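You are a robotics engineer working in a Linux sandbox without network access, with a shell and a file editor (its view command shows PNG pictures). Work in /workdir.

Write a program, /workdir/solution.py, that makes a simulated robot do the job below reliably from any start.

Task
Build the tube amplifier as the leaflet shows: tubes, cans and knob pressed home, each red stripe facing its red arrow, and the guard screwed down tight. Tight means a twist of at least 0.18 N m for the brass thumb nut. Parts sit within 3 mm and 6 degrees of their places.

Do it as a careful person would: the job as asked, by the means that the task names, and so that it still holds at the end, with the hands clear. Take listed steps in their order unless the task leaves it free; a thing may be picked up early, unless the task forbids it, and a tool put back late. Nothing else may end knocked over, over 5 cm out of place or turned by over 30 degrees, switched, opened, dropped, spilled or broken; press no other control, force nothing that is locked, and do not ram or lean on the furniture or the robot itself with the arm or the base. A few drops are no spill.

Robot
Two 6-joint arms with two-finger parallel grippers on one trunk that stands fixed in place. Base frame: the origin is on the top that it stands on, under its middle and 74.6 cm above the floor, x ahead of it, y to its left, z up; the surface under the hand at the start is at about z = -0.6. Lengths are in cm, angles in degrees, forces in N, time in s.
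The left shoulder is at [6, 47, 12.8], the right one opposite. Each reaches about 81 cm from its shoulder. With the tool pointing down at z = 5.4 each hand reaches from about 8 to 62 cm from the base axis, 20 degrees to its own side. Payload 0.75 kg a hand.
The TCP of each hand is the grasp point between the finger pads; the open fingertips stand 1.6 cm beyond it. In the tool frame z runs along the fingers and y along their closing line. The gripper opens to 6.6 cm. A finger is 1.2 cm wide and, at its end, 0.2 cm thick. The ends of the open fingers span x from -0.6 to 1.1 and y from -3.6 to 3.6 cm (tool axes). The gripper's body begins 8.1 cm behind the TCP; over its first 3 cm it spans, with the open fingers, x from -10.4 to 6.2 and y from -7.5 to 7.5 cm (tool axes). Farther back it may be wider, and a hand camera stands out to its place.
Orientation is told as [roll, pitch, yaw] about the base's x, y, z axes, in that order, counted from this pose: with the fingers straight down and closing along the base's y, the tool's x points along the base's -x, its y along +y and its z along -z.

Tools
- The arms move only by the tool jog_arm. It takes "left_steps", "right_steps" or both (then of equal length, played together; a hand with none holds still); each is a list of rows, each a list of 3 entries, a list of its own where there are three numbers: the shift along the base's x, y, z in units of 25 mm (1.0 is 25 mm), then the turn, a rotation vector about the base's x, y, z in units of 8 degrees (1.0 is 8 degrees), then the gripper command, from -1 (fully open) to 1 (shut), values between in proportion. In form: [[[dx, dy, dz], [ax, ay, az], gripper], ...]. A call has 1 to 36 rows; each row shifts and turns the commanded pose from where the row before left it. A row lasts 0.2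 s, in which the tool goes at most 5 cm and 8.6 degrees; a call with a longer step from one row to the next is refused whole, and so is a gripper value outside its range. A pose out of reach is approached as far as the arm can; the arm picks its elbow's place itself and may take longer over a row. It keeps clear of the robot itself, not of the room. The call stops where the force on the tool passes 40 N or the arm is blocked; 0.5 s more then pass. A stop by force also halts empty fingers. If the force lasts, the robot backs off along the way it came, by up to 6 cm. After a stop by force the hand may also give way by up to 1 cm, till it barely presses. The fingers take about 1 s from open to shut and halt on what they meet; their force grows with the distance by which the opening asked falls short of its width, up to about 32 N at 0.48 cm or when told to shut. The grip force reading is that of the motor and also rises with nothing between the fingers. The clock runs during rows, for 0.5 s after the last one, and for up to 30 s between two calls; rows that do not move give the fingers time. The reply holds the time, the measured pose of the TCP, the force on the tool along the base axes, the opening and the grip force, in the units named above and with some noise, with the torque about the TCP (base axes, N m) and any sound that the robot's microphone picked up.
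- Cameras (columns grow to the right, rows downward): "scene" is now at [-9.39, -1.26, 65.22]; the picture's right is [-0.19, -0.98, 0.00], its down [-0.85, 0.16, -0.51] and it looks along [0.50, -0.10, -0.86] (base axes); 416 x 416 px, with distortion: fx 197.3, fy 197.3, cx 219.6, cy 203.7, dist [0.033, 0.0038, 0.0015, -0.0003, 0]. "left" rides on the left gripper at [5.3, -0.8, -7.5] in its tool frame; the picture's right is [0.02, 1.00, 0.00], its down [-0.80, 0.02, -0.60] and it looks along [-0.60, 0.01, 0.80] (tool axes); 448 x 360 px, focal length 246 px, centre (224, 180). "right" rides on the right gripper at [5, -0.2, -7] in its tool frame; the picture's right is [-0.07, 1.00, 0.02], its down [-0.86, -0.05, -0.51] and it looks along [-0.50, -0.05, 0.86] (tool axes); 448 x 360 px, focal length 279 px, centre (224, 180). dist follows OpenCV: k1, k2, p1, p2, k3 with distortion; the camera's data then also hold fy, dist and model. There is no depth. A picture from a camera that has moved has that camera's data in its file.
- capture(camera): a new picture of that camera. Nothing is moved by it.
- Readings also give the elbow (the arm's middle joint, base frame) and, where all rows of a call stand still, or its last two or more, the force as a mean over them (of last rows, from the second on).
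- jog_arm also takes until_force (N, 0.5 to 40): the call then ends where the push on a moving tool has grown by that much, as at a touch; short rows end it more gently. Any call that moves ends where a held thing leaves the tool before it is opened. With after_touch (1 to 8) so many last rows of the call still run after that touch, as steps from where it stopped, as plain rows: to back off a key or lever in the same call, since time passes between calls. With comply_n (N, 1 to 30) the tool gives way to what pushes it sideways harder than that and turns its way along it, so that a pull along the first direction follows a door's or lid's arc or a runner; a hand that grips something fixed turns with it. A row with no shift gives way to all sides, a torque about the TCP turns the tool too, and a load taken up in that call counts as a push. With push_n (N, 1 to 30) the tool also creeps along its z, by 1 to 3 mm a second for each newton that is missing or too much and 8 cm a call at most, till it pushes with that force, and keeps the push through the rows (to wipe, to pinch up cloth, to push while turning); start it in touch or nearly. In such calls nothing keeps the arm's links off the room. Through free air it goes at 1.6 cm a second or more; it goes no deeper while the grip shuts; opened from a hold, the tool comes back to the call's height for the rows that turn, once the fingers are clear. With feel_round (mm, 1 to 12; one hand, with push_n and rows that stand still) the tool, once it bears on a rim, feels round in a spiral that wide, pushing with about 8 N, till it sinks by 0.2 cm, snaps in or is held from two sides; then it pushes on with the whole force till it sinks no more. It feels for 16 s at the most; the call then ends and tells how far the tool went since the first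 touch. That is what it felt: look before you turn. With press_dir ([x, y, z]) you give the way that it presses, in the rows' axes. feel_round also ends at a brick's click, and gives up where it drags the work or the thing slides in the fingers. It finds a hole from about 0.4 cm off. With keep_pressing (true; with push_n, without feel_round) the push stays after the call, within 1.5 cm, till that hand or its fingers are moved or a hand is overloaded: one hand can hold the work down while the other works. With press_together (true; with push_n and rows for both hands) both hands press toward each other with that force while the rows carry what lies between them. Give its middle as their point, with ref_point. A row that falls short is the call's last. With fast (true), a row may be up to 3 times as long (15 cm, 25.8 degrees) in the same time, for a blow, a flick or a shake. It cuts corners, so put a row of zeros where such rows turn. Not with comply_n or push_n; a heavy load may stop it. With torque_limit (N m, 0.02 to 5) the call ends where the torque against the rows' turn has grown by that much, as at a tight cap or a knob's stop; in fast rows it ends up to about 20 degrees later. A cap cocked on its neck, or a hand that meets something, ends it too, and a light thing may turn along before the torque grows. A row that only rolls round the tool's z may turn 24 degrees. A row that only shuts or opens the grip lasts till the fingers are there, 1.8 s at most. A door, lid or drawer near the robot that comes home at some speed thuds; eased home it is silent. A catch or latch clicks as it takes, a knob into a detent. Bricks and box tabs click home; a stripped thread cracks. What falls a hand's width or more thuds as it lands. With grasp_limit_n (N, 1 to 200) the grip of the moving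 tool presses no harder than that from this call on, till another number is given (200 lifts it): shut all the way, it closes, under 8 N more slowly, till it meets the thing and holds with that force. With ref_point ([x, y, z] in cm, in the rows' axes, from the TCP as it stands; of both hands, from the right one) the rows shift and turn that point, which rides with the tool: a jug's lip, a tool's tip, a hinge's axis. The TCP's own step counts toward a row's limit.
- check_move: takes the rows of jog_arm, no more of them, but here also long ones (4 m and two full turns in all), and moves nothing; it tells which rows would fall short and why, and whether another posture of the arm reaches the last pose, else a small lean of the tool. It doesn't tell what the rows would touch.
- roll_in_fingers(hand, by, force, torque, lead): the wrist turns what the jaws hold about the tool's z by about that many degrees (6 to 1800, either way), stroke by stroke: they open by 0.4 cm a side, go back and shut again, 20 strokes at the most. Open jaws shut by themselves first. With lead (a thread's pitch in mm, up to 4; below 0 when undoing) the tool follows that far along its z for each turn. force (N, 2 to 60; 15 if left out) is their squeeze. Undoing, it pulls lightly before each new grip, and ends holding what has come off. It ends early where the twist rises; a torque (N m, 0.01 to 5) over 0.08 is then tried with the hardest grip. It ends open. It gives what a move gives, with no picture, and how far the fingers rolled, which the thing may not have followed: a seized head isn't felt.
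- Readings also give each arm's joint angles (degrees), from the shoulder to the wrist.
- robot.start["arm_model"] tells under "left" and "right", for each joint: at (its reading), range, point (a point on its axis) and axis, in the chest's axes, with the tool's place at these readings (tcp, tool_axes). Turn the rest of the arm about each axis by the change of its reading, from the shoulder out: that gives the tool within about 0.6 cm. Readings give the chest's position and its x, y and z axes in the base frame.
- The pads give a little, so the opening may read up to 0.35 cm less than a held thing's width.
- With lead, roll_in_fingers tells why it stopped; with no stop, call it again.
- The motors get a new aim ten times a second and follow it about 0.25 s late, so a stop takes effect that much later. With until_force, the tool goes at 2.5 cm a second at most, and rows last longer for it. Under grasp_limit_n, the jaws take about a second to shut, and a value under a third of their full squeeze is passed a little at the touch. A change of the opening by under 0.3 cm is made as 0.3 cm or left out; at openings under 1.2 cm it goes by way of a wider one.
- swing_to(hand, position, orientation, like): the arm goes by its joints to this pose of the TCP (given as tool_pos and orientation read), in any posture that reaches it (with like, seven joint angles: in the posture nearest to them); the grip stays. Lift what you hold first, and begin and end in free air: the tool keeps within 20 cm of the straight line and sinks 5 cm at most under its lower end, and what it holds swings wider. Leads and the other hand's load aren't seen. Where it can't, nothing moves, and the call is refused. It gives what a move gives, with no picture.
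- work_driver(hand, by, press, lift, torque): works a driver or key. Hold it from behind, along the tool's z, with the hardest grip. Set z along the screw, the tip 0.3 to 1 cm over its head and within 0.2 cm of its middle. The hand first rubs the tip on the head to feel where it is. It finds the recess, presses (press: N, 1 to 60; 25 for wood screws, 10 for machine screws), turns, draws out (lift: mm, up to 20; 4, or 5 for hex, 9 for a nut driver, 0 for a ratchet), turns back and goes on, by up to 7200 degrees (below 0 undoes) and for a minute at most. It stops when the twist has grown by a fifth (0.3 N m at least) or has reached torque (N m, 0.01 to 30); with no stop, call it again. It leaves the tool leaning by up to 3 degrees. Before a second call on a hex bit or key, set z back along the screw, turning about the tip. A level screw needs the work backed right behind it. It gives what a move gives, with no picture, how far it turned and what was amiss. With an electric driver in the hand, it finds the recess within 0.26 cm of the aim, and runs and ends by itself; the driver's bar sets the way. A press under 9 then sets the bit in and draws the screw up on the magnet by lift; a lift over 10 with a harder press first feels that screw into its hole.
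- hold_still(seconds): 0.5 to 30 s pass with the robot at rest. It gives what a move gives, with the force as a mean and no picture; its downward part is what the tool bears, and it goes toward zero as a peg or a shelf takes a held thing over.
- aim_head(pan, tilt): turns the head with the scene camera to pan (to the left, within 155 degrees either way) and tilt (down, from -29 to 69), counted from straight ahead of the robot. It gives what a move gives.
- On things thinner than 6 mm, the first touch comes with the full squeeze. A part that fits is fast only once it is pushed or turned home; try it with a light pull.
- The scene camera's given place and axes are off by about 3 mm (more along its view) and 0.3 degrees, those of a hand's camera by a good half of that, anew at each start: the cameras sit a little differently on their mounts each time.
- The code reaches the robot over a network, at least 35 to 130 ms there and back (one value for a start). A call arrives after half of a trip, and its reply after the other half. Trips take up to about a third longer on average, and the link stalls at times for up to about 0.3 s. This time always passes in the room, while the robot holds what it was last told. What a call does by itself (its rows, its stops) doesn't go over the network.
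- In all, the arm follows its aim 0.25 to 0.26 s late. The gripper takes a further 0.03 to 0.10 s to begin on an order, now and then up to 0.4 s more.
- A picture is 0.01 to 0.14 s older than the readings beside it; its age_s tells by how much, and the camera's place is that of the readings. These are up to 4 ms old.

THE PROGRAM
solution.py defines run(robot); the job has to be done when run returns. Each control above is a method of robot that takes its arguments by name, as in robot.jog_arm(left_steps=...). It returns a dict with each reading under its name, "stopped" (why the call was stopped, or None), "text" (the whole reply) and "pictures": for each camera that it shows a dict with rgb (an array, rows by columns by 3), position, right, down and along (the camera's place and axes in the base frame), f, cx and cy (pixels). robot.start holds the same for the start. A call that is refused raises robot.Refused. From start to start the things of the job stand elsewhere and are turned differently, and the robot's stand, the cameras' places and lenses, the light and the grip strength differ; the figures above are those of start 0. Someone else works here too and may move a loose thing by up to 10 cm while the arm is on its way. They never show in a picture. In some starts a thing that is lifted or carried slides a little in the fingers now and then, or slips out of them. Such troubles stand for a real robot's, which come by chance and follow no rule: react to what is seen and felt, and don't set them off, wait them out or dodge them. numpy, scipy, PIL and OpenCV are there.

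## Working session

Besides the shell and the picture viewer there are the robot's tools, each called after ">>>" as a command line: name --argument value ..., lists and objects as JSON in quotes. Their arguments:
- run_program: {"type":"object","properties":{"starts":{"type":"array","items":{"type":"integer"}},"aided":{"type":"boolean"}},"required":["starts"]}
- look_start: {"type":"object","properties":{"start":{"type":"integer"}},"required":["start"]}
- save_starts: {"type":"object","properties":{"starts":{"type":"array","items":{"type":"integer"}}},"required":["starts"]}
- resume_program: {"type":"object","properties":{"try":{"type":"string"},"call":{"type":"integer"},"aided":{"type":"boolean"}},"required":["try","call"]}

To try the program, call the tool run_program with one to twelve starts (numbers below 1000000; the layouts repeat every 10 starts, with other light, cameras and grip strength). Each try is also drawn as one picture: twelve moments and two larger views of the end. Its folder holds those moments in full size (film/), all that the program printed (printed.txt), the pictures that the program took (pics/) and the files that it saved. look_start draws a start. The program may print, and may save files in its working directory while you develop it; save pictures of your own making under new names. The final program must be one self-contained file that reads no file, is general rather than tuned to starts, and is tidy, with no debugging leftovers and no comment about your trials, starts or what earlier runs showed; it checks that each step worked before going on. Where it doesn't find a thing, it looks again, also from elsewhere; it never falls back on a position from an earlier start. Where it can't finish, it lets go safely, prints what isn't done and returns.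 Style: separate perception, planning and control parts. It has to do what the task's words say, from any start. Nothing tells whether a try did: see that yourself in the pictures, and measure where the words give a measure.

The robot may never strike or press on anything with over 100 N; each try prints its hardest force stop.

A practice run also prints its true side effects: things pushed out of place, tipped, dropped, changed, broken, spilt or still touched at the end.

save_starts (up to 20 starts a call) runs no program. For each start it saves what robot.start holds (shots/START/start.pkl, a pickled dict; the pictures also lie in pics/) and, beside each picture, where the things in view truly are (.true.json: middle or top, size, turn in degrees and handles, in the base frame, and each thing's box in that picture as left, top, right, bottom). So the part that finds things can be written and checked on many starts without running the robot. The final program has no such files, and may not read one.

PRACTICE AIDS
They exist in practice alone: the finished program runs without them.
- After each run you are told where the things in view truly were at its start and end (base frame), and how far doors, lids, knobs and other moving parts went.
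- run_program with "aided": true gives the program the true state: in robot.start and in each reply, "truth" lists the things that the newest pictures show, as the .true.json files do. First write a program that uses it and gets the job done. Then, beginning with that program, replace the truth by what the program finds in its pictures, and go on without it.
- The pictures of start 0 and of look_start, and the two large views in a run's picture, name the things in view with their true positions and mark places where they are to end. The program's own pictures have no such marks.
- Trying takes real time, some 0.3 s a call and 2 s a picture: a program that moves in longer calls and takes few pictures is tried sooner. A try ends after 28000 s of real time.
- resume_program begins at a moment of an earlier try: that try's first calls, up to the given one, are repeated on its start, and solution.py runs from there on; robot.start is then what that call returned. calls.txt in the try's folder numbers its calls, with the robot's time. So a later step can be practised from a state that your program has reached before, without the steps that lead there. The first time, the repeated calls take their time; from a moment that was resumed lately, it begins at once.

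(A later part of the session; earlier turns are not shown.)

```bash
cd /workdir && cat src/85_fitting.py
```

```text
# ======================================================================================
# Control: putting parts into their seats and fastening them
# ======================================================================================

class Fitter:
    TOUCH, FEEL, PRESS = 3, 6, 33               # N: a part is let down, felt into its seat, pressed on its top
    PUSH, SLIPPERY_PUSH = 22, 13                # N with a part between the fingers, and with a can

    def __init__(self, handler):
        self.handler = handler
        self.rig, self.lookout, self.planner, self.world = handler.rig, handler.lookout, handler.planner, handler.world

    def line_up(self, arm, seat):
        """Brings the held part over its seat; returns its pose in the seat as this hand sees it."""
        for last_try in (False, True):
            goal = self.planner.seating(arm, seat).pose
            self.rig.park(self.rig.other(arm))
            self.rig.reach(arm, shift(z=seat.entry + 1.8) @ goal @ arm.grip)
            view = self.lookout.look(arm)
            drift = self.lookout.drift(view)
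            show(view, [arm.load.kind, CHASSIS], [arm.load.pose, self.world.chassis], "hover")  #dev
            if not seat.kind.slender:
                self.lookout.measure_hold(arm, [view])
            if drift is not None:
                return shift_by(origin(drift @ goal - goal) * [1, 1, 0]) @ goal
            if last_try:
                return goal
            self.lookout.check_chassis()

    def feel(self, arm, mouth, hover, depth):
        """Lets the held part down toward a pose and so far beyond. Returns how far below it it gets."""
        part = arm.load
        arm.settle(arm.above(mouth @ arm.grip, hover), apply(inverse(arm.grip), self.world.scale * part.kind.leads().mean(0)))
        log("  hover", true_state(arm.robot, part))  #dev
        arm.dip(origin(arm.pose - mouth @ arm.grip)[2] + depth, self.TOUCH if part.kind is PILLAR else self.FEEL)
        return origin(mouth @ arm.grip - arm.pose)[2]

    def find_rim(self, arm, mouth):
        """The held part's pose at the seat's mouth, at the height at which it touches the rim.
        A pillar would only tip over the end of its rod, so it is not tried."""
        tool = mouth @ arm.grip
        if arm.load.kind is PILLAR:
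            arm.glide(arm.above(tool, 0.6), speed=0.5, rest=3)
            return mouth
        beside = shift_by(self.planner.roomier_side(arm, tool, 0.6 * unit(tool[:3, 1] * [1, 1, 0])))
        arm.glide(arm.above(beside @ tool, 0.8), speed=0.5, rest=3)
        depth = self.feel(arm, beside @ mouth, 0.8, 0.7)
        return shift(z=-max(depth, -0.7)) @ mouth if depth < 0.55 else mouth

    def enter(self, arm, seat, goal):
        """Feels for the place where the held part goes deeper than the seat's rim; returns the way there
        from where the seat was thought to be. A touch may turn the part between the fingers, a can most of all."""
        mouth = self.find_rim(arm, shift(z=self.world.scale * seat.entry) @ goal)
        search = HoleSearch()
        log("  rim", rel(arm, goal)[:3], true_state(arm.robot, arm.load))  #dev
        for touches in range(1, 17):
            offset = search.next_offset()
            if arm.snapped:
                return offset
            arm.rise(origin(mouth - arm.load.pose)[2] + 0.55)
            entered = self.feel(arm, offset @ mouth, 0.5, seat.play + 0.2) > max(seat.play - 0.35, seat.play / 2)
            log("  felt", entered, rel(arm, goal)[:3], true_state(arm.robot, arm.load))  #dev
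            if seat.kind is PILLAR:
                entered &= self.is_round_rod(arm, goal)
            elif not entered and (seat.kind is CAN or touches % 4 == 0):
                self.foot_offset(arm, goal)
            if entered:
                self.rig.park(self.rig.other(arm))
                return offset
            search.rule_out(origin(arm.load.pose - goal))
        raise Setback(f"the {seat.name} did not go in")

    def is_round_rod(self, arm, goal):
        """Looks how the held pillar has turned between the fingers, and whether its foot is still at the rod."""
        return norm(self.foot_offset(arm, goal)[:2]) < 0.6

    def foot_offset(self, arm, goal):
        """Measures anew how far the held part's foot is from its place in the seat."""
        arm.relax()
        self.lookout.measure_hold(arm, self.lookout.watch(arm))
        return origin(arm.load.pose - goal)

    def push_in(self, arm, seat, goal):
        """Pushes the held part down. Without a snap it may have slid between the fingers instead, so it is
        looked at before they let go."""
        part = arm.load
        arm.dip(origin(part.pose - goal)[2] + 0.9, self.SLIPPERY_PUSH if part.kind is CAN else self.PUSH, arm.q)
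        if not arm.snapped:
            offset = self.foot_offset(arm, goal)
            self.rig.park(self.rig.other(arm))
            amiss = norm(offset[:2]) > 0.55 or offset[2] > seat.entry - 0.08 or angle_between(axis_of(part.pose), Z) > 9
            if amiss and not arm.snapped:
                raise Setback(f"the {seat.name} stands on the rim of its seat")

    def insert(self, arm, seat):
        """Puts the held part into its seat and lets go of it."""
        part, goal = arm.load, self.line_up(arm, seat)
        arm.snapped = False
        try:
            felt = self.enter(arm, seat, goal) @ goal
            if origin(part.pose - goal)[2] > 2:
                arm.glide(shift(z=0.9) @ felt @ arm.grip, speed=0.7, rest=2)
            if seat.fastening == "press":
                self.push_in(arm, seat, goal)
        except Setback:
            if arm.load:
                arm.glide(shift(z=seat.entry + 1.5 - origin(part.pose - goal)[2]) @ arm.pose, speed=0.7, rest=2)
            raise
        if seat.fastening == "rest":
            arm.dip(origin(part.pose - goal)[2] + 0.5, self.TOUCH)
        elif seat.fastening == "screw":
            goal = shift(z=seat.entry - seat.play - 0.2) @ goal
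        log("  pushed", rel(arm, goal)[:3], true_state(arm.robot, part))  #dev
        part.seat, part.snapped, part.pose = seat, False, goal
        arm.load = None
        self.handler.let_go(arm)
        log("  released", true_state(arm.robot, part))  #dev

    def secure(self, part):
        """Makes sure that a part in its seat is home, by the means that the seat calls for."""
        means = {"press": self.press_home, "rest": self.rests_well, "screw": self.screw_down}
        part.home = means[part.seat.fastening](part)
        if not part.home:
            raise Setback(f"the {part.seat.name} is not home")
        part.pose = self.world.seat_pose(part.seat)

    def rests_well(self, part, height=0.6):
        """Looks whether a part stands upright in its seat, less than this height above its place. Where
        glass does not show against the chassis, what was last felt of it counts."""
        seen = self.lookout.confirm(part)
        if not (seen or part.kind.wires) or not self.world.has_entered(part, part.seat):
            raise Setback(f"the {part.seat.name} is not in its seat", part)
        misfit = self.world.misfit(part, part.seat)
        log("  misfit", np.array(misfit), true_state(self.rig.robot, part))  #dev
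        return misfit.above < height and misfit.lean < 4.2

    def has_snapped(self, part):
        """Whether the part that is being fitted has been heard to snap in by now."""
        for arm in self.rig.arms.values():
            part.snapped, arm.snapped = part.snapped or arm.snapped, False
        return part.snapped

    def press_home(self, part):
        """True once the part has snapped in, or is found to be home after the hardest presses. A can may
        snap in askew, so it is looked at as well."""
        for _ in range(3):
            if self.has_snapped(part) and part.kind is not CAN or self.rests_well(part) and part.snapped:
                return True
            self.press_top(part)
        return self.rests_well(part, 0.6 if self.has_snapped(part) else 0.25)

    def press_top(self, part):
        """Presses on the middle of a part's top with the fingertips, and brings it upright under the load."""
        _, _, arm, grip, opening = self.planner.pressing(part)
        leaning = shift_by(self.world.scale * part.kind.length * axis_of(part.pose) * [1, 1, 0])
        tool = shift(z=0.4) @ self.world.seat_pose(part.seat) @ grip
        log("  top", arm.hand, desc(grip), origin(leaning))  #dev
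        self.rig.park(self.rig.other(arm))
        arm.set_opening(opening)
        self.rig.reach(arm, tool @ shift(z=-2.0))
        tool = self.as_seen(arm, tool)
        arm.glide(arm.above(leaning @ tool, 0.9), speed=0.4, rest=3)
        arm.settle(arm.above(leaning @ tool, 0.9), FINGER[0, 0] * Z, tolerance=0.08)
        arm.dip(2.2, self.PUSH if part.snapped else self.PRESS, arm.posture(tool))
        height = origin(arm.pose - tool)[2] + 0.4
        part.pose = shift(z=height) @ self.world.seat_pose(part.seat)
        arm.back_off()
        log("  height", round(height, 2))  #dev
        if height < -0.6:
            raise Setback(f"the {part.seat.name} was not felt in its seat", part)
        log("  pressed", true_state(arm.robot, part))  #dev

    def as_seen(self, arm, tool):
        """A tool pose at the chassis, moved to where this hand's camera shows the chassis to be."""
        drift = self.lookout.drift(self.lookout.look(arm))
        return tool if drift is None else shift_by(origin(drift @ tool - tool) * [1, 1, 0]) @ tool

    def screw_down(self, part):
        tight = NutRunner(self.lookout, part, self.planner.turning(part)).screw_down()
        part.pose = self.world.seat_pose(part.seat)
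        self.lookout.check_chassis()
        return tight and self.rests_well(part, 0.4)


class NutRunner:
    """Screws down a thumb nut that sits on its rod, with the last joint of one arm."""

    SNUG, TIGHT, AMPLE = 0.15, 0.23, 0.3     # N m
    PITCH, MOST_TURNS = 0.09, 10

    def __init__(self, lookout, nut, turning):
        self.lookout, self.rig, self.nut = lookout, lookout.rig, nut
        _, self.arm, self.way, self.opening = turning
        self.span = abs(self.way[-1, 5] - self.way[0, 5])
        self.home = self.rig.world.seat_pose(nut.seat)
        middle = self.arm.kinematics.tool(self.way[len(self.way) // 2])
        self.tool = middle @ shift(-FINGER_MIDDLE * (1 - self.span / 300))
        log("  screw", self.arm.hand, self.span, round(angle_between(axis_of(self.tool), -Z)), self.way[0].round())  #dev

    def hold(self):
        """The pose of the tool round the nut as it is now seen."""
        self.lookout.follow_nut(self.arm, self.nut)
        tool = shift_by(origin(self.nut.pose - self.home) * [1, 1, 0]) @ self.tool
        return tool @ turn("z", heading((inverse(tool) @ self.arm.pose)[:3, 0]))

    def come_down(self):
        """Brings the open fingers round the nut from above, with the motors' aim known exactly."""
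        self.rig.reach(self.arm, self.arm.above(self.tool, 2.8))
        self.arm.anchor()
        self.arm.glide(self.hold(), speed=0.5, rest=3)

    def grip(self):
        """Turns the open fingers back and shuts them on the nut. False if they are not well round it."""
        arm = self.arm
        arm.roll(arm.kinematics.side * (self.way[0, 5] - arm.q[5]))
        arm.relax()
        hold = self.hold()
        arm.settle(hold, (FINGER[0, 0] - 0.6) * Z, tolerance=0.07)
        if norm(origin(arm.pose - hold)) > 0.45:
            log("    skipped", origin(arm.pose - hold))  #dev
            return False
        self.state = lambda: origin(arm.pose - hold) @ hold[:3, :3]; self.before = self.state()  #dev
        arm.set_opening(0.0)
        self.shut, self.q = self.state(), arm.q  #dev
        if arm.opening < 1.5:
            self.leave()
            raise Setback(f"the fingers did not shut on the {self.nut.seat.name}", self.nut)
        return True

    def release(self):
        log("    turn", round(self.arm.twist(), 2), self.before, self.shut, self.state(), (self.arm.q - self.q)[:5].round(1), true_state(self.arm.robot, self.nut))  #dev
        self.arm.relax()
        self.arm.set_opening(self.opening)

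    def leave(self):
        self.arm.set_opening(self.opening)
        self.arm.rise(3.0)

    def run_down(self):
        """Turns the nut on, stroke by stroke. True once it begins to resist."""
        for _ in range(int(self.MOST_TURNS * 360 / self.span)):
            if self.grip():
                free = self.arm.roll(self.span, speed=2.2, torque_limit=self.SNUG)
                self.release()
                height = origin(self.nut.pose - self.home)[2]
                self.nut.pose = shift(z=-min(height, self.PITCH * self.span / 360)) @ self.nut.pose
                if not free:
                    return True
        return False

    def wring(self):
        """Turns the held nut on in small steps, till the twist is ample or the pads begin to slip.
        Returns the greatest twist that the nut stood."""
        arm, place, turned, twists = self.arm, origin(self.arm.pose), 0.0, [0.0]
        while turned < 30 and twists[-1] < self.AMPLE and norm(origin(arm.pose) - place) < 0.35:
            step = 0.8 if len(twists) < 3 or twists[-1] > self.TIGHT else 1.5 if twists[-1] > 0.1 else 3.0
            arm.roll(step, speed=0.5)
            turned += step
            twists.append((arm.twist() - arm.torque @ axis_of(arm.pose)) / 2)
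            self.pairs = getattr(self, "pairs", [])[:len(twists) - 2] + [f"{100 * arm.twist():.0f}/{-100 * arm.torque @ axis_of(arm.pose):.0f}"]  #dev
            if self.SNUG < max(twists) > twists[-1] + 0.05:
                break
        log("      tw", *self.pairs)  #dev
        return max(twists)

    def tighten(self):
        """True once the nut has stood a tight twist under two grips; False if it turns freely again."""
        twists = []
        for _ in range(7):
            if self.grip():
                twists.append(self.wring())
                self.release()
                if len(twists) > 1 and sorted(twists)[-2] > self.TIGHT:
                    return True
                if max(twists[-2:]) < self.SNUG:
                    break
        return False

    def screw_down(self):
        """True once the nut is tight."""
        self.rig.park(self.rig.other(self.arm))
        self.arm.set_opening(self.opening)
        for _ in range(4):
            self.come_down()
            resists = self.run_down()
            tight = resists and self.tighten()
            self.leave()
            if tight or not resists:
                log("  screwed", tight, true_state(self.arm.robot, self.nut))  #dev
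                return tight
        return False
```

```bash
cd /workdir && cat src/70_lookout.py src/90_assembly.py
```

```text
# ======================================================================================
# Perception in motion: taking the cameras to where they see
# ======================================================================================

class Lookout:
    """Keeps the world up to date."""

    WORK_MIDDLE, WORK_REACH = (33.0, 0.0), (26.0, 68.0)

    def __init__(self, rig):
        self.rig = rig
        self.world = self.calibration = None
        self.outdated = False     # the whole board may have moved since the last survey

    def look(self, arm):
        """A view from a hand. The fingers and the other arm are ruled out in it, except for a finger
        that is behind the part that it holds."""
        view, other = arm.look(), self.rig.other(arm)
        for hand, side in itertools.product((arm, other), (-1, 1)):
            corners = apply(hand.pose, finger_corners(hand.opening, side))[:16 if hand is arm else None]
            behind = hand is other and hand.load and side * apply(inverse(hand.pose), view.eye)[1] < hand.opening / 2
            if view.local(corners)[:, 2].min() > 0.5 and not behind:
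                view.blank(corners, 5)
        view.screens = arm_solids(other.kinematics, other.q)[:3] + [PALM.moved(other.pose)]
        return view

    def look_from(self, arm, *postures):
        """A view from the first of these postures that the arm can get to, in a list that is empty if
        it gets to none."""
        try:
            self.rig.travel(arm, *postures)
        except Setback as setback:
            log("  no vantage", setback)  #dev
            print(f"A view was left out: {setback}")
            return []
        return [self.look(arm)]

    def overview(self, pan=0.0, tilt=56.0):
        self.rig.robot.aim_head(pan=pan, tilt=tilt)
        picture = self.rig.robot.capture(camera="scene")["pictures"]["scene"]
        return View(picture, camera_pose(picture))

    def find_work(self):
        """Finds the chassis with the head's camera and calibrates both arms on it."""
        rig = self.rig
        rig.unexplored = [box([-100, -150, -10], [150, 150, 13]), box([58, -150, 0], [150, 150, 31])]
        for pan, tilt in ((0, 56), (15, 50), (-15, 62)):
            scene = self.overview(pan, tilt)
            for chassis in rough_poses(scene, CHASSIS, 0.96, [40, 0, 5.5], (20, 45), 10)[:3]:
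                board = rough_poses(scene, BOARD, 0.96, origin(chassis) - 5 * Z, (18, 18), 4)[0]
                self.world = rig.world = World(0.96, chassis, board)
                self.calibration = Calibration(rig.arms, self.world)
                if all(self.calibrate(arm) for arm in self.free_arms(origin(chassis))):
                    return
        raise Setback("the chassis was not found")

    def calibrate(self, arm, wanted=6):
        """Looks at the chassis from postures that differ widely. False if it does not show."""
        world = self.world
        self.rig.park(self.rig.other(arm))
        q, _ = self.rig.space(arm).viewpoints(arm.mount, origin(world.chassis) + Z, [22, 29, 36], [5, 25, 40, 52])
        q = q[(np.abs(q[:, 3]) < 85) & (np.abs(q[:, 5]) < 140)]
        postures = [q[np.argmin(effort(q - np.median(q, 0)))]]
        while len(postures) < wanted + 3:
            postures.append(q[np.argmax(np.min([effort(q - other) for other in postures], 0))])
        gains, tries = [], 0
        while len(gains) < wanted and tries - len(gains) < (4 if gains else 2):
            choice = np.argmin(effort(np.array(postures[:wanted - len(gains) if gains else 1]) - arm.q))
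            tries += 1
            for view in self.look_from(arm, postures.pop(choice)):
                fit = find_chassis_near(view, world.scale, world.chassis)
                if fit.support > 0.65 and fit.count > 100:
                    self.calibration.add(arm, arm.motors, view, CHASSIS, fit)
                    self.calibration.solve()
                    gains.append(colour_gains(view, world.scale, fit.pose))
        if gains:
            arm.colour_gains = np.median(gains, 0)
        self.rig.park(arm)
        return len(gains) >= wanted - 1

    def sweep(self, arm, points, needs, rng):
        """Takes pictures till each point has been seen as often as it needs, or no posture helps."""
        space, lens = self.rig.space(arm), self.look(arm)
        own = points[norm(points - arm.kinematics.shoulder) < 62]
        q = np.concatenate([rng.permutation(space.viewpoints(arm.mount, target * [1, 1, 0] + 3 * Z, [27, 31],
                                                             [rng.uniform(8, 30)])[0])[:40]
                            for target in rng.permutation(own)[:40]])
        cameras = arm.camera(q)
        rays = points - origin(cameras)[:, None]
        worth = (sample(lens.clear, lens.pixels(apply(lens.pose @ inverse(cameras), points)))
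                 * np.clip((48 - norm(rays)) / 10, 0, 1) * np.clip(-5 * unit(rays)[..., 2] - 3, 0, 1))
        for solid in self.world.screens()[:2] + STAND:
            worth *= [~solid.hides(points, eye) for eye in origin(cameras)]
        shots = []
        while (gains := np.minimum(worth, needs) @ needs).max() > 18:
            best = np.argmax(gains / (1.0 + effort(q - arm.q)))
            for view in self.look_from(arm, q[best]):
                shots.append((arm, arm.motors, view))
                needs -= np.minimum(worth[best], needs)
            worth[norm(origin(cameras) - origin(cameras[best])) < 8] *= 0.3
        return shots

    def survey(self):
        """Views of the whole work top. They also refine the calibration."""
        world = self.world
        points = free_spots(world, self.WORK_MIDDLE, self.WORK_REACH, spacing=4.0)
        points = np.concatenate([points + 1.5 * Z, points[::2] + PILLAR.length * Z])
        needs = np.where(world.placed(BOARD.levels(), world.board)[1].distance(points * [1, 1, 0]) < 12, 2.0, 0.7)
        rng = np.random.default_rng(len(self.calibration.sightings))
        shots = []
        for arm in self.rig.arms.values():
            own = (points[:, 1] * arm.kinematics.side < 4)
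            shots += self.sweep(arm, points[own], needs[own], rng)
            self.rig.park(arm)
        views = [view for _, _, view in shots]
        screens = world.screens()
        board = fit_level(BOARD, world.scale, world.board, views, screens, BOARD.RACK).pose
        self.calibration.add_place(BOARD, board)
        for arm, motors, view in shots:
            for shape, pose, hiding in ((BOARD, board, screens), (CHASSIS, world.chassis, world.shapes())):
                if len(visible_edges(shape, world.scale, pose, view, hiding).points) > 40:
                    fit = fit_shape(shape, world.scale, pose, [view], [0.5] * 6, (8, 6, 4, 3, 2), hiding)
                    if fit.support > 0.7:
                        self.calibration.add(arm, motors, view, shape, fit)
        self.calibration.solve()
        for arm, motors, view in shots:
            view.pose = arm.camera(motors + arm.kinematics.offset)
        return views

    def find_parts(self):
        """Surveys the work top anew and finds the parts that are not in their seats."""
        world = self.world
        views = self.survey()
        world.parts = [part for part in world.parts if part.seat]
        wanted = [seat.kind for seat in SEATS if not world.occupant(seat)]
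        world.parts += parts_on(world, wanted, views, free_spots(world, self.WORK_MIDDLE, self.WORK_REACH), 12)
        self.rig.unexplored, self.outdated = [], False
        log("cal", *[np.r_[untwist(a.kinematics.foot)[3:5], a.kinematics.offset].round(1) for a in self.rig.arms.values()], np.sqrt((self.calibration.misfit ** 2).mean()).round(2), true_chassis(self.rig.robot))  #dev
        log("found", [(p.kind.name[:3], origin(p.pose).round().astype(int).tolist(), round(float(p.l), 2)) for p in world.parts if not p.seat])  #dev

    def vantage(self, arm, target, merit, distances, slants):
        """A view of the target from the side that has the most merit, in a list that is empty if
        the arm cannot get one."""
        arm.asked_opening = FULL_OPENING
        q, ways = self.rig.space(arm).viewpoints(arm.mount, target, distances, slants, squint=20)
        costs = (0.25 * effort(q - arm.q) + 0.25 * effort(q - PARKED) + norm(ways) / 14 - merit(unit(ways))
                 + 0.5 * shortfall(arm.kinematics.slack(q), 0, 15))
        return self.look_from(arm, *q[np.argsort(costs)[:60:12]])

    def free_arms(self, target):
        """The arms that hold nothing, the one nearest to the target first."""
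        return sorted((arm for arm in self.rig.arms.values() if not arm.load),
                      key=lambda arm: norm(arm.kinematics.shoulder - target))

    def views_round(self, target, count, distances, slants):
        """Views of a place from sides that differ, taken by the nearer arm."""
        arm = self.free_arms(target)[0]
        self.rig.park(self.rig.other(arm))
        views = []

        def novelty(ways):
            return sum(np.minimum(angle_between(ways, view.eye - target), 60) / 25 for view in views)

        for _ in range(count):
            views += self.vantage(arm, target, novelty, distances, slants)
        return views

    def confirm(self, part):
        """Measures a part from close by. False if it is not there."""
        scale, screens = self.world.scale, self.world.screens(part)
        distances = (24, 30) if part.kind is GUARD else np.array([0, 4, 11]) + max(16, 2.2 * part.kind.length)
        views = self.views_round(landmarks(part.kind, scale, part.pose)[0], 2, distances, (10, 25, 35, 45))
        if not views:
            return False
        sight = recognise(part.kind, scale, part.pose, views, screens, reversal=0.7)
        log("  confirm", round(sight.likeness, 2), origin(sight.pose - part.pose), round(angle_between(axis_of(sight.pose), axis_of(part.pose))))  #dev
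        for view in views: show(view, part.kind, sight.pose, "confirm")  #dev
        if sight.likeness < min(part.kind.doubt, 0.2 if part.seat else 1):
            return False
        part.pose, part.oriented = sight.pose, False
        self.read_stripe(part, views)
        return True

    def search_near(self, part):
        """Looks for a part round the place where it was last known to be."""
        world = self.world
        world.parts.remove(part)
        place = landmarks(part.kind, world.scale, part.pose)[0]
        place[2] = world.ground(place) + 2
        views = self.views_round(place, 3, (28, 33), (5, 18, 30))
        if views:
            world.parts += parts_on(world, [part.kind], views, free_spots(world, place, (14, 14)), 6)
        log("  search", [(round(float(p.l), 2), origin(p.pose).round(1).tolist()) for p in world.loose(part.kind)])  #dev

    def read_stripe(self, part, views):
        """Turns a keyed part's x axis to its stripe, if that shows. Returns how squarely it did."""
        if not part.kind.keyed:
            return 0.0
        bearing, squareness = stripe_bearing(self.world.scale, part.pose, views, self.world.screens(part))
        if squareness > (0.5 if part.oriented and abs(bearing) < 25 else 0.0):
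            part.pose, part.oriented = part.pose @ turn("z", bearing), True
        return squareness

    def drift(self, view):
        """The motion that takes the chassis from where it is known to be to where the view shows it;
        None if it is not near there."""
        world = self.world
        fit = fit_shape(CHASSIS, world.scale, world.chassis, [view], [0.2, 0.2, 0.08, 0.15, 0.15, 0.3], (10, 7, 5, 3, 2),
                        world.shapes())
        log("    chassis", untwist(inverse(world.chassis) @ fit.pose), round(fit.support, 2), fit.count, true_chassis(self.rig.robot))  #dev
        if fit.count < 40:
            return np.eye(4)
        near = fit.support > 0.6 and norm(origin(fit.pose - world.chassis)) < 0.6
        return fit.pose @ inverse(world.chassis) if near else None

    def check_chassis(self):
        """Looks whether the chassis is still in its place, and measures it anew if not."""
        world = self.world
        corners = apply(world.chassis, patch([-10, 10], [-6, 6], 0, ()))
        for view in self.views_round(origin(world.chassis) + Z, 1, (27, 33), (5, 20, 32)):
            drift = self.drift(view)
            if drift is None or norm((apply(drift, corners) - corners)[:, :2]).max() > 0.2:
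                self.find_chassis_again()

    def find_chassis_again(self):
        """Measures the place of a chassis that has been moved, with all that sits on it. If it is not
        near its last place, the head's camera looks for it first."""
        world, before = self.world, self.world.chassis
        shape = FittedChassis([part.seat for part in world.parts if part.seat])
        for far in (False, True):
            if far:
                self.rig.park_both()
                world.move_chassis(rough_poses(self.overview(), CHASSIS, world.scale, origin(before), (13, 13), 10)[0])
            views = self.views_round(origin(world.chassis) + Z, 3, (27, 33), (5, 20, 32))
            fit = views and fit_level(shape, world.scale, world.chassis, views)
            log("  chassis again", fit and (untwist(inverse(before) @ fit.pose), round(fit.support, 2), fit.count), true_chassis(self.rig.robot))  #dev
            if fit and fit.support > 0.45:
                self.calibration.add_place(CHASSIS, fit.pose)
                self.outdated |= norm(origin(fit.pose - before)) > 0.7
                return
        world.move_chassis(before)
        raise Setback("the chassis was not found again")

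    def watch(self, arm, sides=(Y, -Y)):
        """Views of what an arm holds, last its own. A slender part is also seen by the other hand from
        one of the tool's sides, unless that shows it end on."""
        if not arm.load.kind.slender:
            return [self.look(arm)]
        middle, axis = landmarks(arm.load.kind, self.world.scale, arm.load.pose)[0], axis_of(arm.load.pose)

        def merit(ways):
            facing = (ways @ arm.pose[:3, :3] @ np.transpose(sides)).max(1)
            return 3 * facing - 1.5 * (ways @ axis) ** 2 - self.world.clutter(middle, ways)

        views = self.vantage(self.rig.other(arm), middle, merit, (16, 20, 25, 32), (5, 20, 35, 50, 64))
        return [view for view in views if abs(unit(view.eye - middle) @ axis) < 0.8] + [self.look(arm)]

    def measure_hold(self, arm, views):
        """Finds how a part sits between the fingers. Returns the views that showed it, brought into line
        with each other."""
        part = arm.load
        hold = between_pads(part.kind, self.world.scale, part.pose, arm.pose, views, self.world.screens(part))
        telling = {view: sight for view, sight in zip(views, hold.sights) if shows(sight)}
        for view, sight in telling.items():
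            view.pose = hold.pose @ inverse(sight.pose) @ view.pose
        pads = arm.pose @ shift(FINGER_MIDDLE, 0, 1.0)  #dev
        log("    hold", views[0].index, untwist(inverse(pads) @ hold.pose @ inverse(part.pose) @ pads), *np.round(between_pads.scores, 2), len(views), "err", true_error(arm, part.pose), true_error(arm, hold.pose))  #dev
        for view in views: show(view, part.kind, hold.pose, "hold")  #dev
        if telling:
            part.pose = hold.pose
            arm.hold(part)
        return list(telling)

    def follow_nut(self, arm, part):
        """Finds the middle of a nut on its rod, at its known height, from the hand that turns it."""
        view = self.look(arm)
        fit = search_pose(part.kind, self.world.scale, part.pose, [view], [0.2, 0.2, 0.03, 0.5, 0.5, 0.01], np.eye(4))
        log("    nut", origin(fit.pose - part.pose), round(fit.support, 2), fit.count, origin(fit.pose - self.world.seat_pose(part.seat)))  #dev
        show(view, part.kind, fit.pose, "nut")  #dev
        if fit.support > 0.25:
            part.pose = shift_by(origin(fit.pose - part.pose) * [1, 1, 0]) @ part.pose
# ======================================================================================
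# The job
# ======================================================================================

class Assembly:
    ATTEMPTS = 6

    def __init__(self, robot):
        self.rig = Rig(robot)
        self.lookout = Lookout(self.rig)
        self.mishaps = Setback, robot.Refused, ValueError     # the last: geometry that has no solution
        self.world = self.handler = self.fitter = None

    def prepare(self):
        for arm in self.rig.arms.values():
            arm.follow([PARKED])
        TAG[0] = "cal"  #dev
        self.lookout.find_work()
        TAG[0] = "survey"  #dev
        self.lookout.find_parts()
        self.world = self.rig.world
        self.handler = Handler(self.rig, self.lookout, Planner(list(self.rig.arms.values()), self.world))
        self.fitter = Fitter(self.handler)

    def fill(self, seat):
        """Gets a part into this seat and, if it can, home there, recovering from setbacks."""
        TAG[0] = seat.name; log("==", seat.name, self.rig.robot.n, self.rig.robot.clock, len(_SHOWN))  #dev
        doubtful = None
        for attempt in range(self.ATTEMPTS):
            try:
                self.lookout.check_chassis()
                if doubtful:
                    self.trace(doubtful, seat)
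                    doubtful = None
                if attempt in (2, 4):
                    self.handler.empty_hands()
                if not self.world.occupant(seat):
                    self.fitter.insert(self.handler.bring(seat), seat)
                return self.fitter.secure(self.world.occupant(seat))
            except self.mishaps as mishap:
                print(f"{seat.name}: {mishap}")
                log("SETBACK", self.rig.robot.n, len(_SHOWN), mishap, [f.name for f in traceback.extract_tb(mishap.__traceback__)][1:])  #dev
                doubtful = getattr(mishap, "part", None) or doubtful
        if not self.world.occupant(seat):
            raise Setback(f"the {seat.name} could not be fitted")

    def trace(self, part, seat):
        """Finds out what has become of a part that was meant for the seat."""
        world, last_known = self.world, part.pose
        if part not in world.parts:
            return
        if norm(origin(last_known - world.seat_pose(seat))[:2]) < 6:
            part.seat, part.pose = seat, shift(z=0.3) @ world.seat_pose(seat)
            if self.lookout.confirm(part):
                part.seat = seat if world.has_entered(part, seat) else None
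                return
        part.seat, part.pose = None, last_known
        self.lookout.search_near(part)

    def withdraw(self):
        """Sets down what is still held and takes both hands away from the work."""
        steps = [self.handler.empty_hands] if self.handler else []
        steps += [lambda arm=arm: self.rig.park(arm) for arm in self.rig.arms.values() if self.rig.world]
        for step in steps:
            try:
                step()
            except self.mishaps as mishap:
                print(f"While withdrawing: {mishap}")

    def unfinished(self):
        done = [part.seat for part in self.world.parts if part.home] if self.world else []
        return [seat.name for seat in SEATS if not any(seat is other for other in done)]


def run(robot):
    assembly = Assembly(robot)
    try:
        assembly.prepare()
        for seat in SEATS:
            assembly.fill(seat)
    except assembly.mishaps as mishap:
        print(f"Giving up: {mishap}")
    assembly.withdraw()
    unfinished = assembly.unfinished()
    print("Not done: " + ", ".join(unfinished) if unfinished else "The amplifier is built.")
```

```bash
cd /workdir && cat src/60_control.py src/62_rig.py; cat build.sh; cat dev/e13.py
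```

```text
# ======================================================================================
# Control: moving the soft arms accurately
# ======================================================================================

class Arm:
    """Drives one arm along joint paths, making up for the sag and the friction of its joints."""

    STIFFNESS = np.radians([43.0, 265.0, 227.0, 10.6, 37.0, 10.4])     # N m for a degree
    FRICTION = np.array([0.13, 0.50, 0.37, 0.07, 0.16, 0.11])          # degrees
    FRICTION_BY_LOAD = np.array([0.0, 0.075, 0.0, 0.25, 0.2, 0.0])     # degrees for a N m
    SAG = np.array([0.0, 0.26, 0.25, 0.0, 0.04, 0.0])
    SAG_BY_LOAD = np.array([0.0, 0.184, 0.0, 0.52, 0.39, 0.0])
    DRAG = 4.0                                                         # N by which the shoulder's friction is in doubt
    LEEWAY = np.array([0.08, 0.0, 0.08, 0.2, 0.2, 0.3])                # degrees
    SHOULDER, ROLL = np.eye(6)[[1, 5]]
    FINGERS_DOWN = np.diag([-1.0, 1.0, -1.0])

    def __init__(self, robot, hand):
        self.robot, self.hand = robot, hand
        self.kinematics = Kinematics(hand, robot.start)     # as calibrated
        self.nominal = Kinematics(hand, robot.start)        # as the robot itself reckons
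        self.load = self.grip = None     # the part in the fingers, and the tool's pose in its frame
        self.snapped = False             # something has been heard to snap in
        self.read(robot.start)
        picture = robot.start["pictures"].get(hand) or robot.capture(camera=hand)["pictures"][hand]
        self.colour_gains = np.ones(3)
        self.given_mount = inverse(self.kinematics.tool(self.motors)) @ camera_pose(picture)
        self.mount = self.given_mount
        self.sense = np.zeros(6)         # the way in which each joint last moved
        self.course = self.q             # the joint angles last aimed at
        self.command = None              # the motors' present aim, while it is known exactly
        self.strain = None               # while the tool bears on something: how far the aim lies beyond them
        self.asked_opening = self.opening
        self.at_rest = True

    def read(self, reply):
        """Takes the motor angles that best agree with the rounded readings of joints and tool."""
        motors = np.delete(np.array(reply[self.hand + "_joint angles"], float), 2)
        attitude = Rotation.from_euler("xyz", reply[self.hand + "_orientation"], degrees=True)
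        tool = self.nominal.tool(motors)
        spin = attitude * Rotation.from_matrix(self.FINGERS_DOWN @ tool[:3, :3].T)
        weights = np.repeat([1 / 0.01, 1 / np.radians(0.03)], 3)
        errors = np.r_[reply[self.hand + "_tool_pos"] - origin(tool), spin.as_rotvec()] * weights
        rows = np.radians(self.nominal.jacobian(motors)) * weights[:, None]
        self.motors = motors + np.linalg.solve(rows.T @ rows + np.eye(6) / 0.03 ** 2, rows.T @ errors)
        self.opening = reply[self.hand + "_opening"]
        self.torque = np.array(reply[self.hand + "_ft_torque"])
        self.snapped |= "snap" in str(reply.get("heard"))
        self.hindrance = reply["stopped"] or ("out of reach" if "out of reach" in reply["text"] else "")
        if self.hindrance:
            self.command, self.strain, self.sense = None, None, np.zeros(6)
        self.reply = reply  #dev
        if self.load:
            self.load.pose = self.pose @ inverse(self.grip)
            if self.opening < 0.8:
                part, self.load = self.load, None
                raise Setback(f"the {part.kind.name} has slipped from the {self.hand} hand", part)

    def hold(self, part):
        """Notes that the part, at its present pose, rides with the tool."""
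        self.load, self.grip = part, inverse(part.pose) @ self.pose

    @property
    def q(self):
        return self.motors + self.kinematics.offset

    @property
    def pose(self):
        return self.kinematics.tool(self.q)

    def posture(self, tool):
        """The joint angles for a tool pose."""
        q = self.kinematics.joints(tool)
        if not np.isfinite(q).all():
            raise Setback(f"the {self.hand} arm cannot reach its goal")
        return q

    def camera(self, q):
        return self.kinematics.tool(q) @ self.mount

    def aim(self, q, sense):
        """The motor aim under which joints that move in this sense come to rest at q."""
        load = self.kinematics.weight_torques(q)
        return (q - self.kinematics.offset - self.SAG - self.SAG_BY_LOAD * load
                + sense * (self.FRICTION + self.FRICTION_BY_LOAD * np.abs(load)))

    def rows(self, aims):
        poses = self.nominal.tool(aims)
        shifts = np.diff(origin(poses), axis=0) / 2.5
        turns = untwist(poses[1:] @ inverse(poses[:-1]))[:, 3:] / 8.0
        grip = float(np.clip(1 - 2 * self.asked_opening / FULL_OPENING, -1, 1))
        return [[a.tolist(), b.tolist(), grip] for a, b in zip(shifts, turns)]

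    def admits(self, waypoints):
        """Whether the robot finds the way through these joint waypoints clear of its own body."""
        path = self.paced(np.array([self.q, *waypoints]), 3.5)
        path = path[np.linspace(0, len(path) - 1, min(len(path), 30)).round().astype(int)]
        rows = self.rows(np.array([self.aim(self.q, self.sense), *self.aim(path, 0)]))
        return "would meet" not in self.robot.check_move(**{self.hand + "_steps": rows})["text"]

    def anchor(self):
        """Gives the motors their aim afresh, so that it is known exactly. Only then can one joint be
        turned far without stirring the others."""
        command = self.aim(self.q, self.sense)
        tool = self.nominal.tool(command)
        angles = Rotation.from_matrix(tool[:3, :3] @ self.FINGERS_DOWN).as_euler("xyz", degrees=True)
        self.read(self.robot.swing_to(hand=self.hand, position=origin(tool).tolist(), orientation=angles.tolist(),
                                      like=np.insert(command, 2, 0).tolist()))
        self.command = command

    def send(self, aims, **options):
        """Moves the motors' aim as from the first of these through the others. Returns False if the
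        robot cut the move short."""
        aims, rows = np.array(aims), []
        if self.command is not None:
            aims += self.command - aims[0]
            self.command = aims[-1]
        for step, spin, grip in self.rows(aims):
            pieces = int(max(norm(step) / 1.9, norm(spin) / 1.03)) + 1
            rows += [[np.divide(step, pieces).tolist(), np.divide(spin, pieces).tolist(), grip]] * pieces
        for first in range(0, len(rows), 36):
            reply = self.robot.jog_arm(**{self.hand + "_steps": rows[first:first + 36]}, **options)
            self.read(reply)
            if self.hindrance:
                return False
        return True

    def paced(self, knots, speed):
        """One set of joint angles for each row, easing in and out, at `speed` cm a row at most."""
        dense = np.concatenate([np.linspace(a, b, 24, endpoint=False) for a, b in zip(knots, knots[1:])]
                               + [knots[-1:]])
        poses = self.kinematics.tool(dense)
        steps = untwist(inverse(poses[:-1]) @ poses[1:])
        lengths = np.maximum.reduce([norm(steps[:, :3]), norm(steps[:, 3:]) / 1.8,
                                     np.abs(np.diff(dense, axis=0)).max(1) / 2.2])
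        way = np.r_[0, np.cumsum(lengths + 1e-9)]
        count = int(np.ceil(way[-1] / speed + (1.3 if way[-1] > speed / 2 else 0)))
        shares = np.minimum.reduce([np.ones(count), 0.6 * np.arange(1, count + 1), 0.37 * np.arange(count, 0, -1)])
        stations = np.cumsum(shares) / shares.sum() * way[-1]
        return np.column_stack([np.interp(stations, way, angles) for angles in dense.T])

    def follow(self, waypoints, speed=3.5, rest=0, strain=None, **options):
        """Goes through joint waypoints, then stays for `rest` rows.

        A move with a strain is one in touch with something: the motors' aim ends so far beyond the
        last waypoint, and the next move starts from that aim.
        """
        start, former = (self.q, np.zeros(6)) if self.strain is None else (self.course, self.strain)
        path = np.array([start, *self.paced(np.array([start, *waypoints]), speed)])
        senses = [self.sense]
        for change in np.diff(path, axis=0):
            senses.append(np.where(np.abs(change) > 0.004, np.sign(change), senses[-1]))
        strains = np.linspace(former, np.zeros(6) if strain is None else strain, len(path))
        aims = list(self.aim(path, np.array(senses)) + strains)
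        self.sense, self.course, self.strain, self.at_rest = senses[-1], path[-1], strain, rest >= 3
        return self.send(aims + aims[-1:] * rest, **options)

    @property
    def startled(self):
        """Whether the last move was cut short only because empty fingers lost touch with something."""
        return "left the tool" in str(self.hindrance)

    def glide(self, target, speed=1.0, rest=0):
        """Goes straight to a tool pose."""
        for _ in range(3):
            self.relax()
            step = untwist(inverse(self.pose) @ target)
            count = int(np.ceil(max(norm(step[:3]), norm(step[3:]) / 3) + 1e-6))
            path = self.kinematics.joints(self.pose @ twist(np.outer(np.arange(1, count + 1) / count, step)))
            if self.kinematics.slack(path).min() < -3 or np.abs(np.diff([self.q, *path], axis=0)).max() > 40:
                break
            if self.follow(path, speed, rest):
                return
            if not self.startled:
                break
        raise Setback(f"the {self.hand} arm could not go straight to its goal")

    def back_off(self):
        """Draws the tool back along its fingers, or lifts it where the joints do not allow that."""
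        poses = self.pose @ shift(z=-np.arange(5.5, 2.9, -0.5))
        within = self.kinematics.slack(self.kinematics.joints(poses)) > -1
        if within.any():
            self.glide(poses[np.argmax(within)], speed=1.2)
        else:
            self.rise(3.5)

    def lifted(self, q, height):
        """The joint angles at which the shoulder alone has raised the tool by the height."""
        return q + self.SHOULDER * height / np.radians(self.kinematics.jacobian(q)[2, 1])

    def above(self, tool, height):
        """The pose from which a dip by the height leads to a tool pose."""
        return self.kinematics.tool(self.lifted(self.posture(tool), height))

    def rise(self, height):
        self.relax()
        self.follow([self.lifted(self.q, height)], 0.5, 2)

    def dip(self, travel, force, line=None):
        """Lowers the tool by the shoulder alone, step by step, till it has gone so far, bears down with
        the force, or something snaps in; it then goes on bearing down. Given the joint angles of a line
        to keep to, the other joints are steered there under the load, which is eased while they stray."""
        self.relax()
        start, floor = self.q, origin(self.pose)[2] - travel
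        jacobian = self.kinematics.jacobian(start)
        give = -jacobian[2] / 100 / self.STIFFNESS     # degrees for a newton
        stride = (self.lifted(start, -0.25) - start)[1] / give[1]
        aimed, push, astray, idle, stay, arrived = 0.0, 0.0, 0.0, None, np.zeros(6), travel < 0.1 or self.snapped
        trace = []  #dev
        top = self.pose  #dev
        for _ in range(32):
            if arrived and astray < 0.15:
                break
            step = 0.0 if arrived else min(stride + 0.3 * push, force - push + 1.0, 6.0 if line is None else 3.5)
            aimed += step * (np.clip((0.27 - astray) / 0.13, -1, 1) if push > 8 else 1)
            strain = (stay + 0.85 * give * push) * (1 - self.SHOULDER)
            if not self.follow([start + self.SHOULDER * give * aimed], 0.3, 2, strain):
                break
            went = (self.q - start)[1] / give[1]
            if idle is None and went > 0.2 * stride:
                idle = np.clip(aimed - went, -self.DRAG, self.DRAG)
            push = max(aimed - went - (self.DRAG if idle is None else idle), 0.0)
            arrived = arrived or origin(self.pose)[2] < floor + 0.1 or push >= force or self.snapped
            if line is not None and (push > 3 or arrived):
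                miss = (line - self.q) * (1 - self.SHOULDER)
                stay = np.clip(stay + 0.7 * (miss - np.clip(miss, -self.LEEWAY, self.LEEWAY)), -2.5, 2.5)
                astray = norm(jacobian[:2] @ np.radians(miss))
            trace.append(f"{push:.0f}:{100 * origin(top - self.pose)[2]:.0f}/{100 * astray:.0f}")  #dev
        log("    dip", *trace[-14:], "snap" * self.snapped, "i", idle and round(idle), np.round(self.reply[self.hand + "_force"]))  #dev

    def roll(self, angle, speed=4.4, **options):
        """Turns the last joint alone by an angle, clockwise as seen along the fingers. Returns False if
        the robot cut the turn short."""
        start, strain = (self.q, np.zeros(6)) if self.strain is None else (self.course, self.strain)
        return self.follow([start + self.ROLL * self.kinematics.side * angle], speed, 2, strain, **options)

    def twist(self):
        """What the last joint's turns have built up since the arm was last relaxed, in N m."""
        return 0.0 if self.strain is None else self.kinematics.side * (self.course - self.q)[5] * self.STIFFNESS[5]

    def relax(self):
        """Takes the aim back to where the tool is, so that it presses no more."""
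        if self.strain is not None:
            aims = np.linspace(self.aim(self.course, self.sense) + self.strain, self.aim(self.q, 0), 4)
            self.sense, self.strain = np.zeros(6), None
            self.send([*aims, aims[-1]])

    def settle(self, target, point=np.zeros(3), tolerance=0.05, tries=6):
        """Creeps till a point of the tool is within the tolerance of where the target pose has it."""
        for _ in range(tries):
            miss = apply(target, point) - apply(self.pose, point)
            lean = untwist(target @ inverse(self.pose))[3:]
            if norm(miss * [1, 1, 0.3]) < tolerance and norm(lean) < 0.5 + 4 * tolerance:
                return
            self.follow([self.q + self.nudge(miss, lean, apply(self.pose, point))], rest=3)

    def nudge(self, miss, lean, point):
        """A small change of the joints that corrects the tool, reversing as few of them as it can."""
        jacobian = self.kinematics.jacobian(self.q, point)
        weights = np.array([1, 1, 0.3, 0.12, 0.12, 0.12])
        rows = np.vstack([np.radians(jacobian[:3]), jacobian[3:]]) * weights[:, None]
        wanted = np.r_[miss, lean] * weights
        options = []
        for moving in itertools.product((0.0, 1.0), repeat=6):
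            used = rows * moving
            change = np.linalg.solve(used.T @ used + 1e-3 * np.eye(6), used.T @ wanted)
            doubt = moving * (0.02 + 0.15 * self.FRICTION * (change * self.sense <= 0))
            options.append((np.sum((used @ change - wanted) ** 2) + np.sum((rows * doubt) ** 2), change))
        return min(options, key=lambda option: option[0])[1]

    def set_opening(self, opening, **options):
        self.asked_opening = opening
        self.at_rest = True
        return self.send([self.motors] * 3, **options)

    def look(self):
        """A picture from the hand's camera, with the arm at rest."""
        if not self.at_rest:
            self.read(self.robot.hold_still(seconds=0.6))
            self.at_rest = True
        picture = self.robot.capture(camera=self.hand)["pictures"][self.hand]
        return View(picture, self.camera(self.q), self.colour_gains)
class Rig:
    """Both arms, moved clear of the work and of each other."""

    def __init__(self, robot):
        self.robot = robot
        self.arms = {hand: Arm(robot, hand) for hand in HANDS}
        self.world = None
        self.unexplored = []

    def other(self, arm):
        return next(other for other in self.arms.values() if other is not arm)

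    def holder(self):
        return next((arm for arm in self.arms.values() if arm.load), None)

    def space(self, arm):
        other = self.other(arm)
        solids = self.world.obstacles(arm.load) + self.unexplored + arm_solids(other.kinematics, other.q)
        load = arm.load and carry(inverse(arm.grip), self.world.balls_of(arm.load))
        return Space(arm.kinematics, solids, max(arm.opening, arm.asked_opening), load)

    def way_to(self, arm, goal):
        """Joint waypoints to the goal that are free and that the robot admits, or None."""
        space = self.space(arm)
        for stations in ([arm.q, goal], [arm.q, PARKED, goal]):
            legs = [space.route(start, end) for start, end in zip(stations, stations[1:])]
            if any(leg is None for leg in legs):
                break
            if arm.admits(np.concatenate(legs)):
                return np.concatenate(legs)
        return None

    def travel(self, arm, *goals):
        """Takes an arm to the first of these sets of joint angles to which there is a way."""
        arm.command = None
        for _ in range(3):
            way = next((way for goal in goals if (way := self.way_to(arm, goal)) is not None), None)
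            if way is None:
                raise Setback(f"the {arm.hand} arm found no free way")
            arm.follow(way, rest=3)
            miss = untwist(inverse(arm.pose) @ arm.kinematics.tool(way[-1]))
            if norm(miss[:3]) < 1.5 and norm(miss[3:]) < 4 and np.abs(arm.q - way[-1]).max() < 12:
                return
            if arm.hindrance not in ("", "out of reach") and not arm.startled:
                break
        raise Setback(f"the {arm.hand} arm was held up on its way")

    def reach(self, arm, tool):
        self.travel(arm, arm.posture(tool))

    def park(self, arm):
        if np.abs(arm.q - PARKED).max() > 3:
            self.travel(arm, PARKED)

    def park_both(self):
        for arm in self.arms.values():
            self.park(arm)
#!/bin/sh
# no arguments: the clean program; otherwise the debug lines stay and the given files are appended
cd /workdir
python3 - "$@" <<'PY'
import sys, glob
src=[open(f).read().strip('\n') for f in sorted(glob.glob('src/*.py'))]
text='\n\n\n'.join(src+[open(f).read().strip('\n') for f in sys.argv[1:]])+'\n'
if len(sys.argv)==1: text=''.join(l for l in text.splitlines(True) if not l.rstrip().endswith('#dev'))
open('solution.py','w').write(text)
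open('dev/lib.py','w').write('\n\n\n'.join(src)+'\n')
compile(text,'solution.py','exec')
PY
_run = run
@guarded
def run(robot):
    _run(robot); W = RIG[0].world
    log('END', robot.n, robot.clock, [s.name for s in SEATS if not (W.occupant(s) and W.occupant(s).home)])
```

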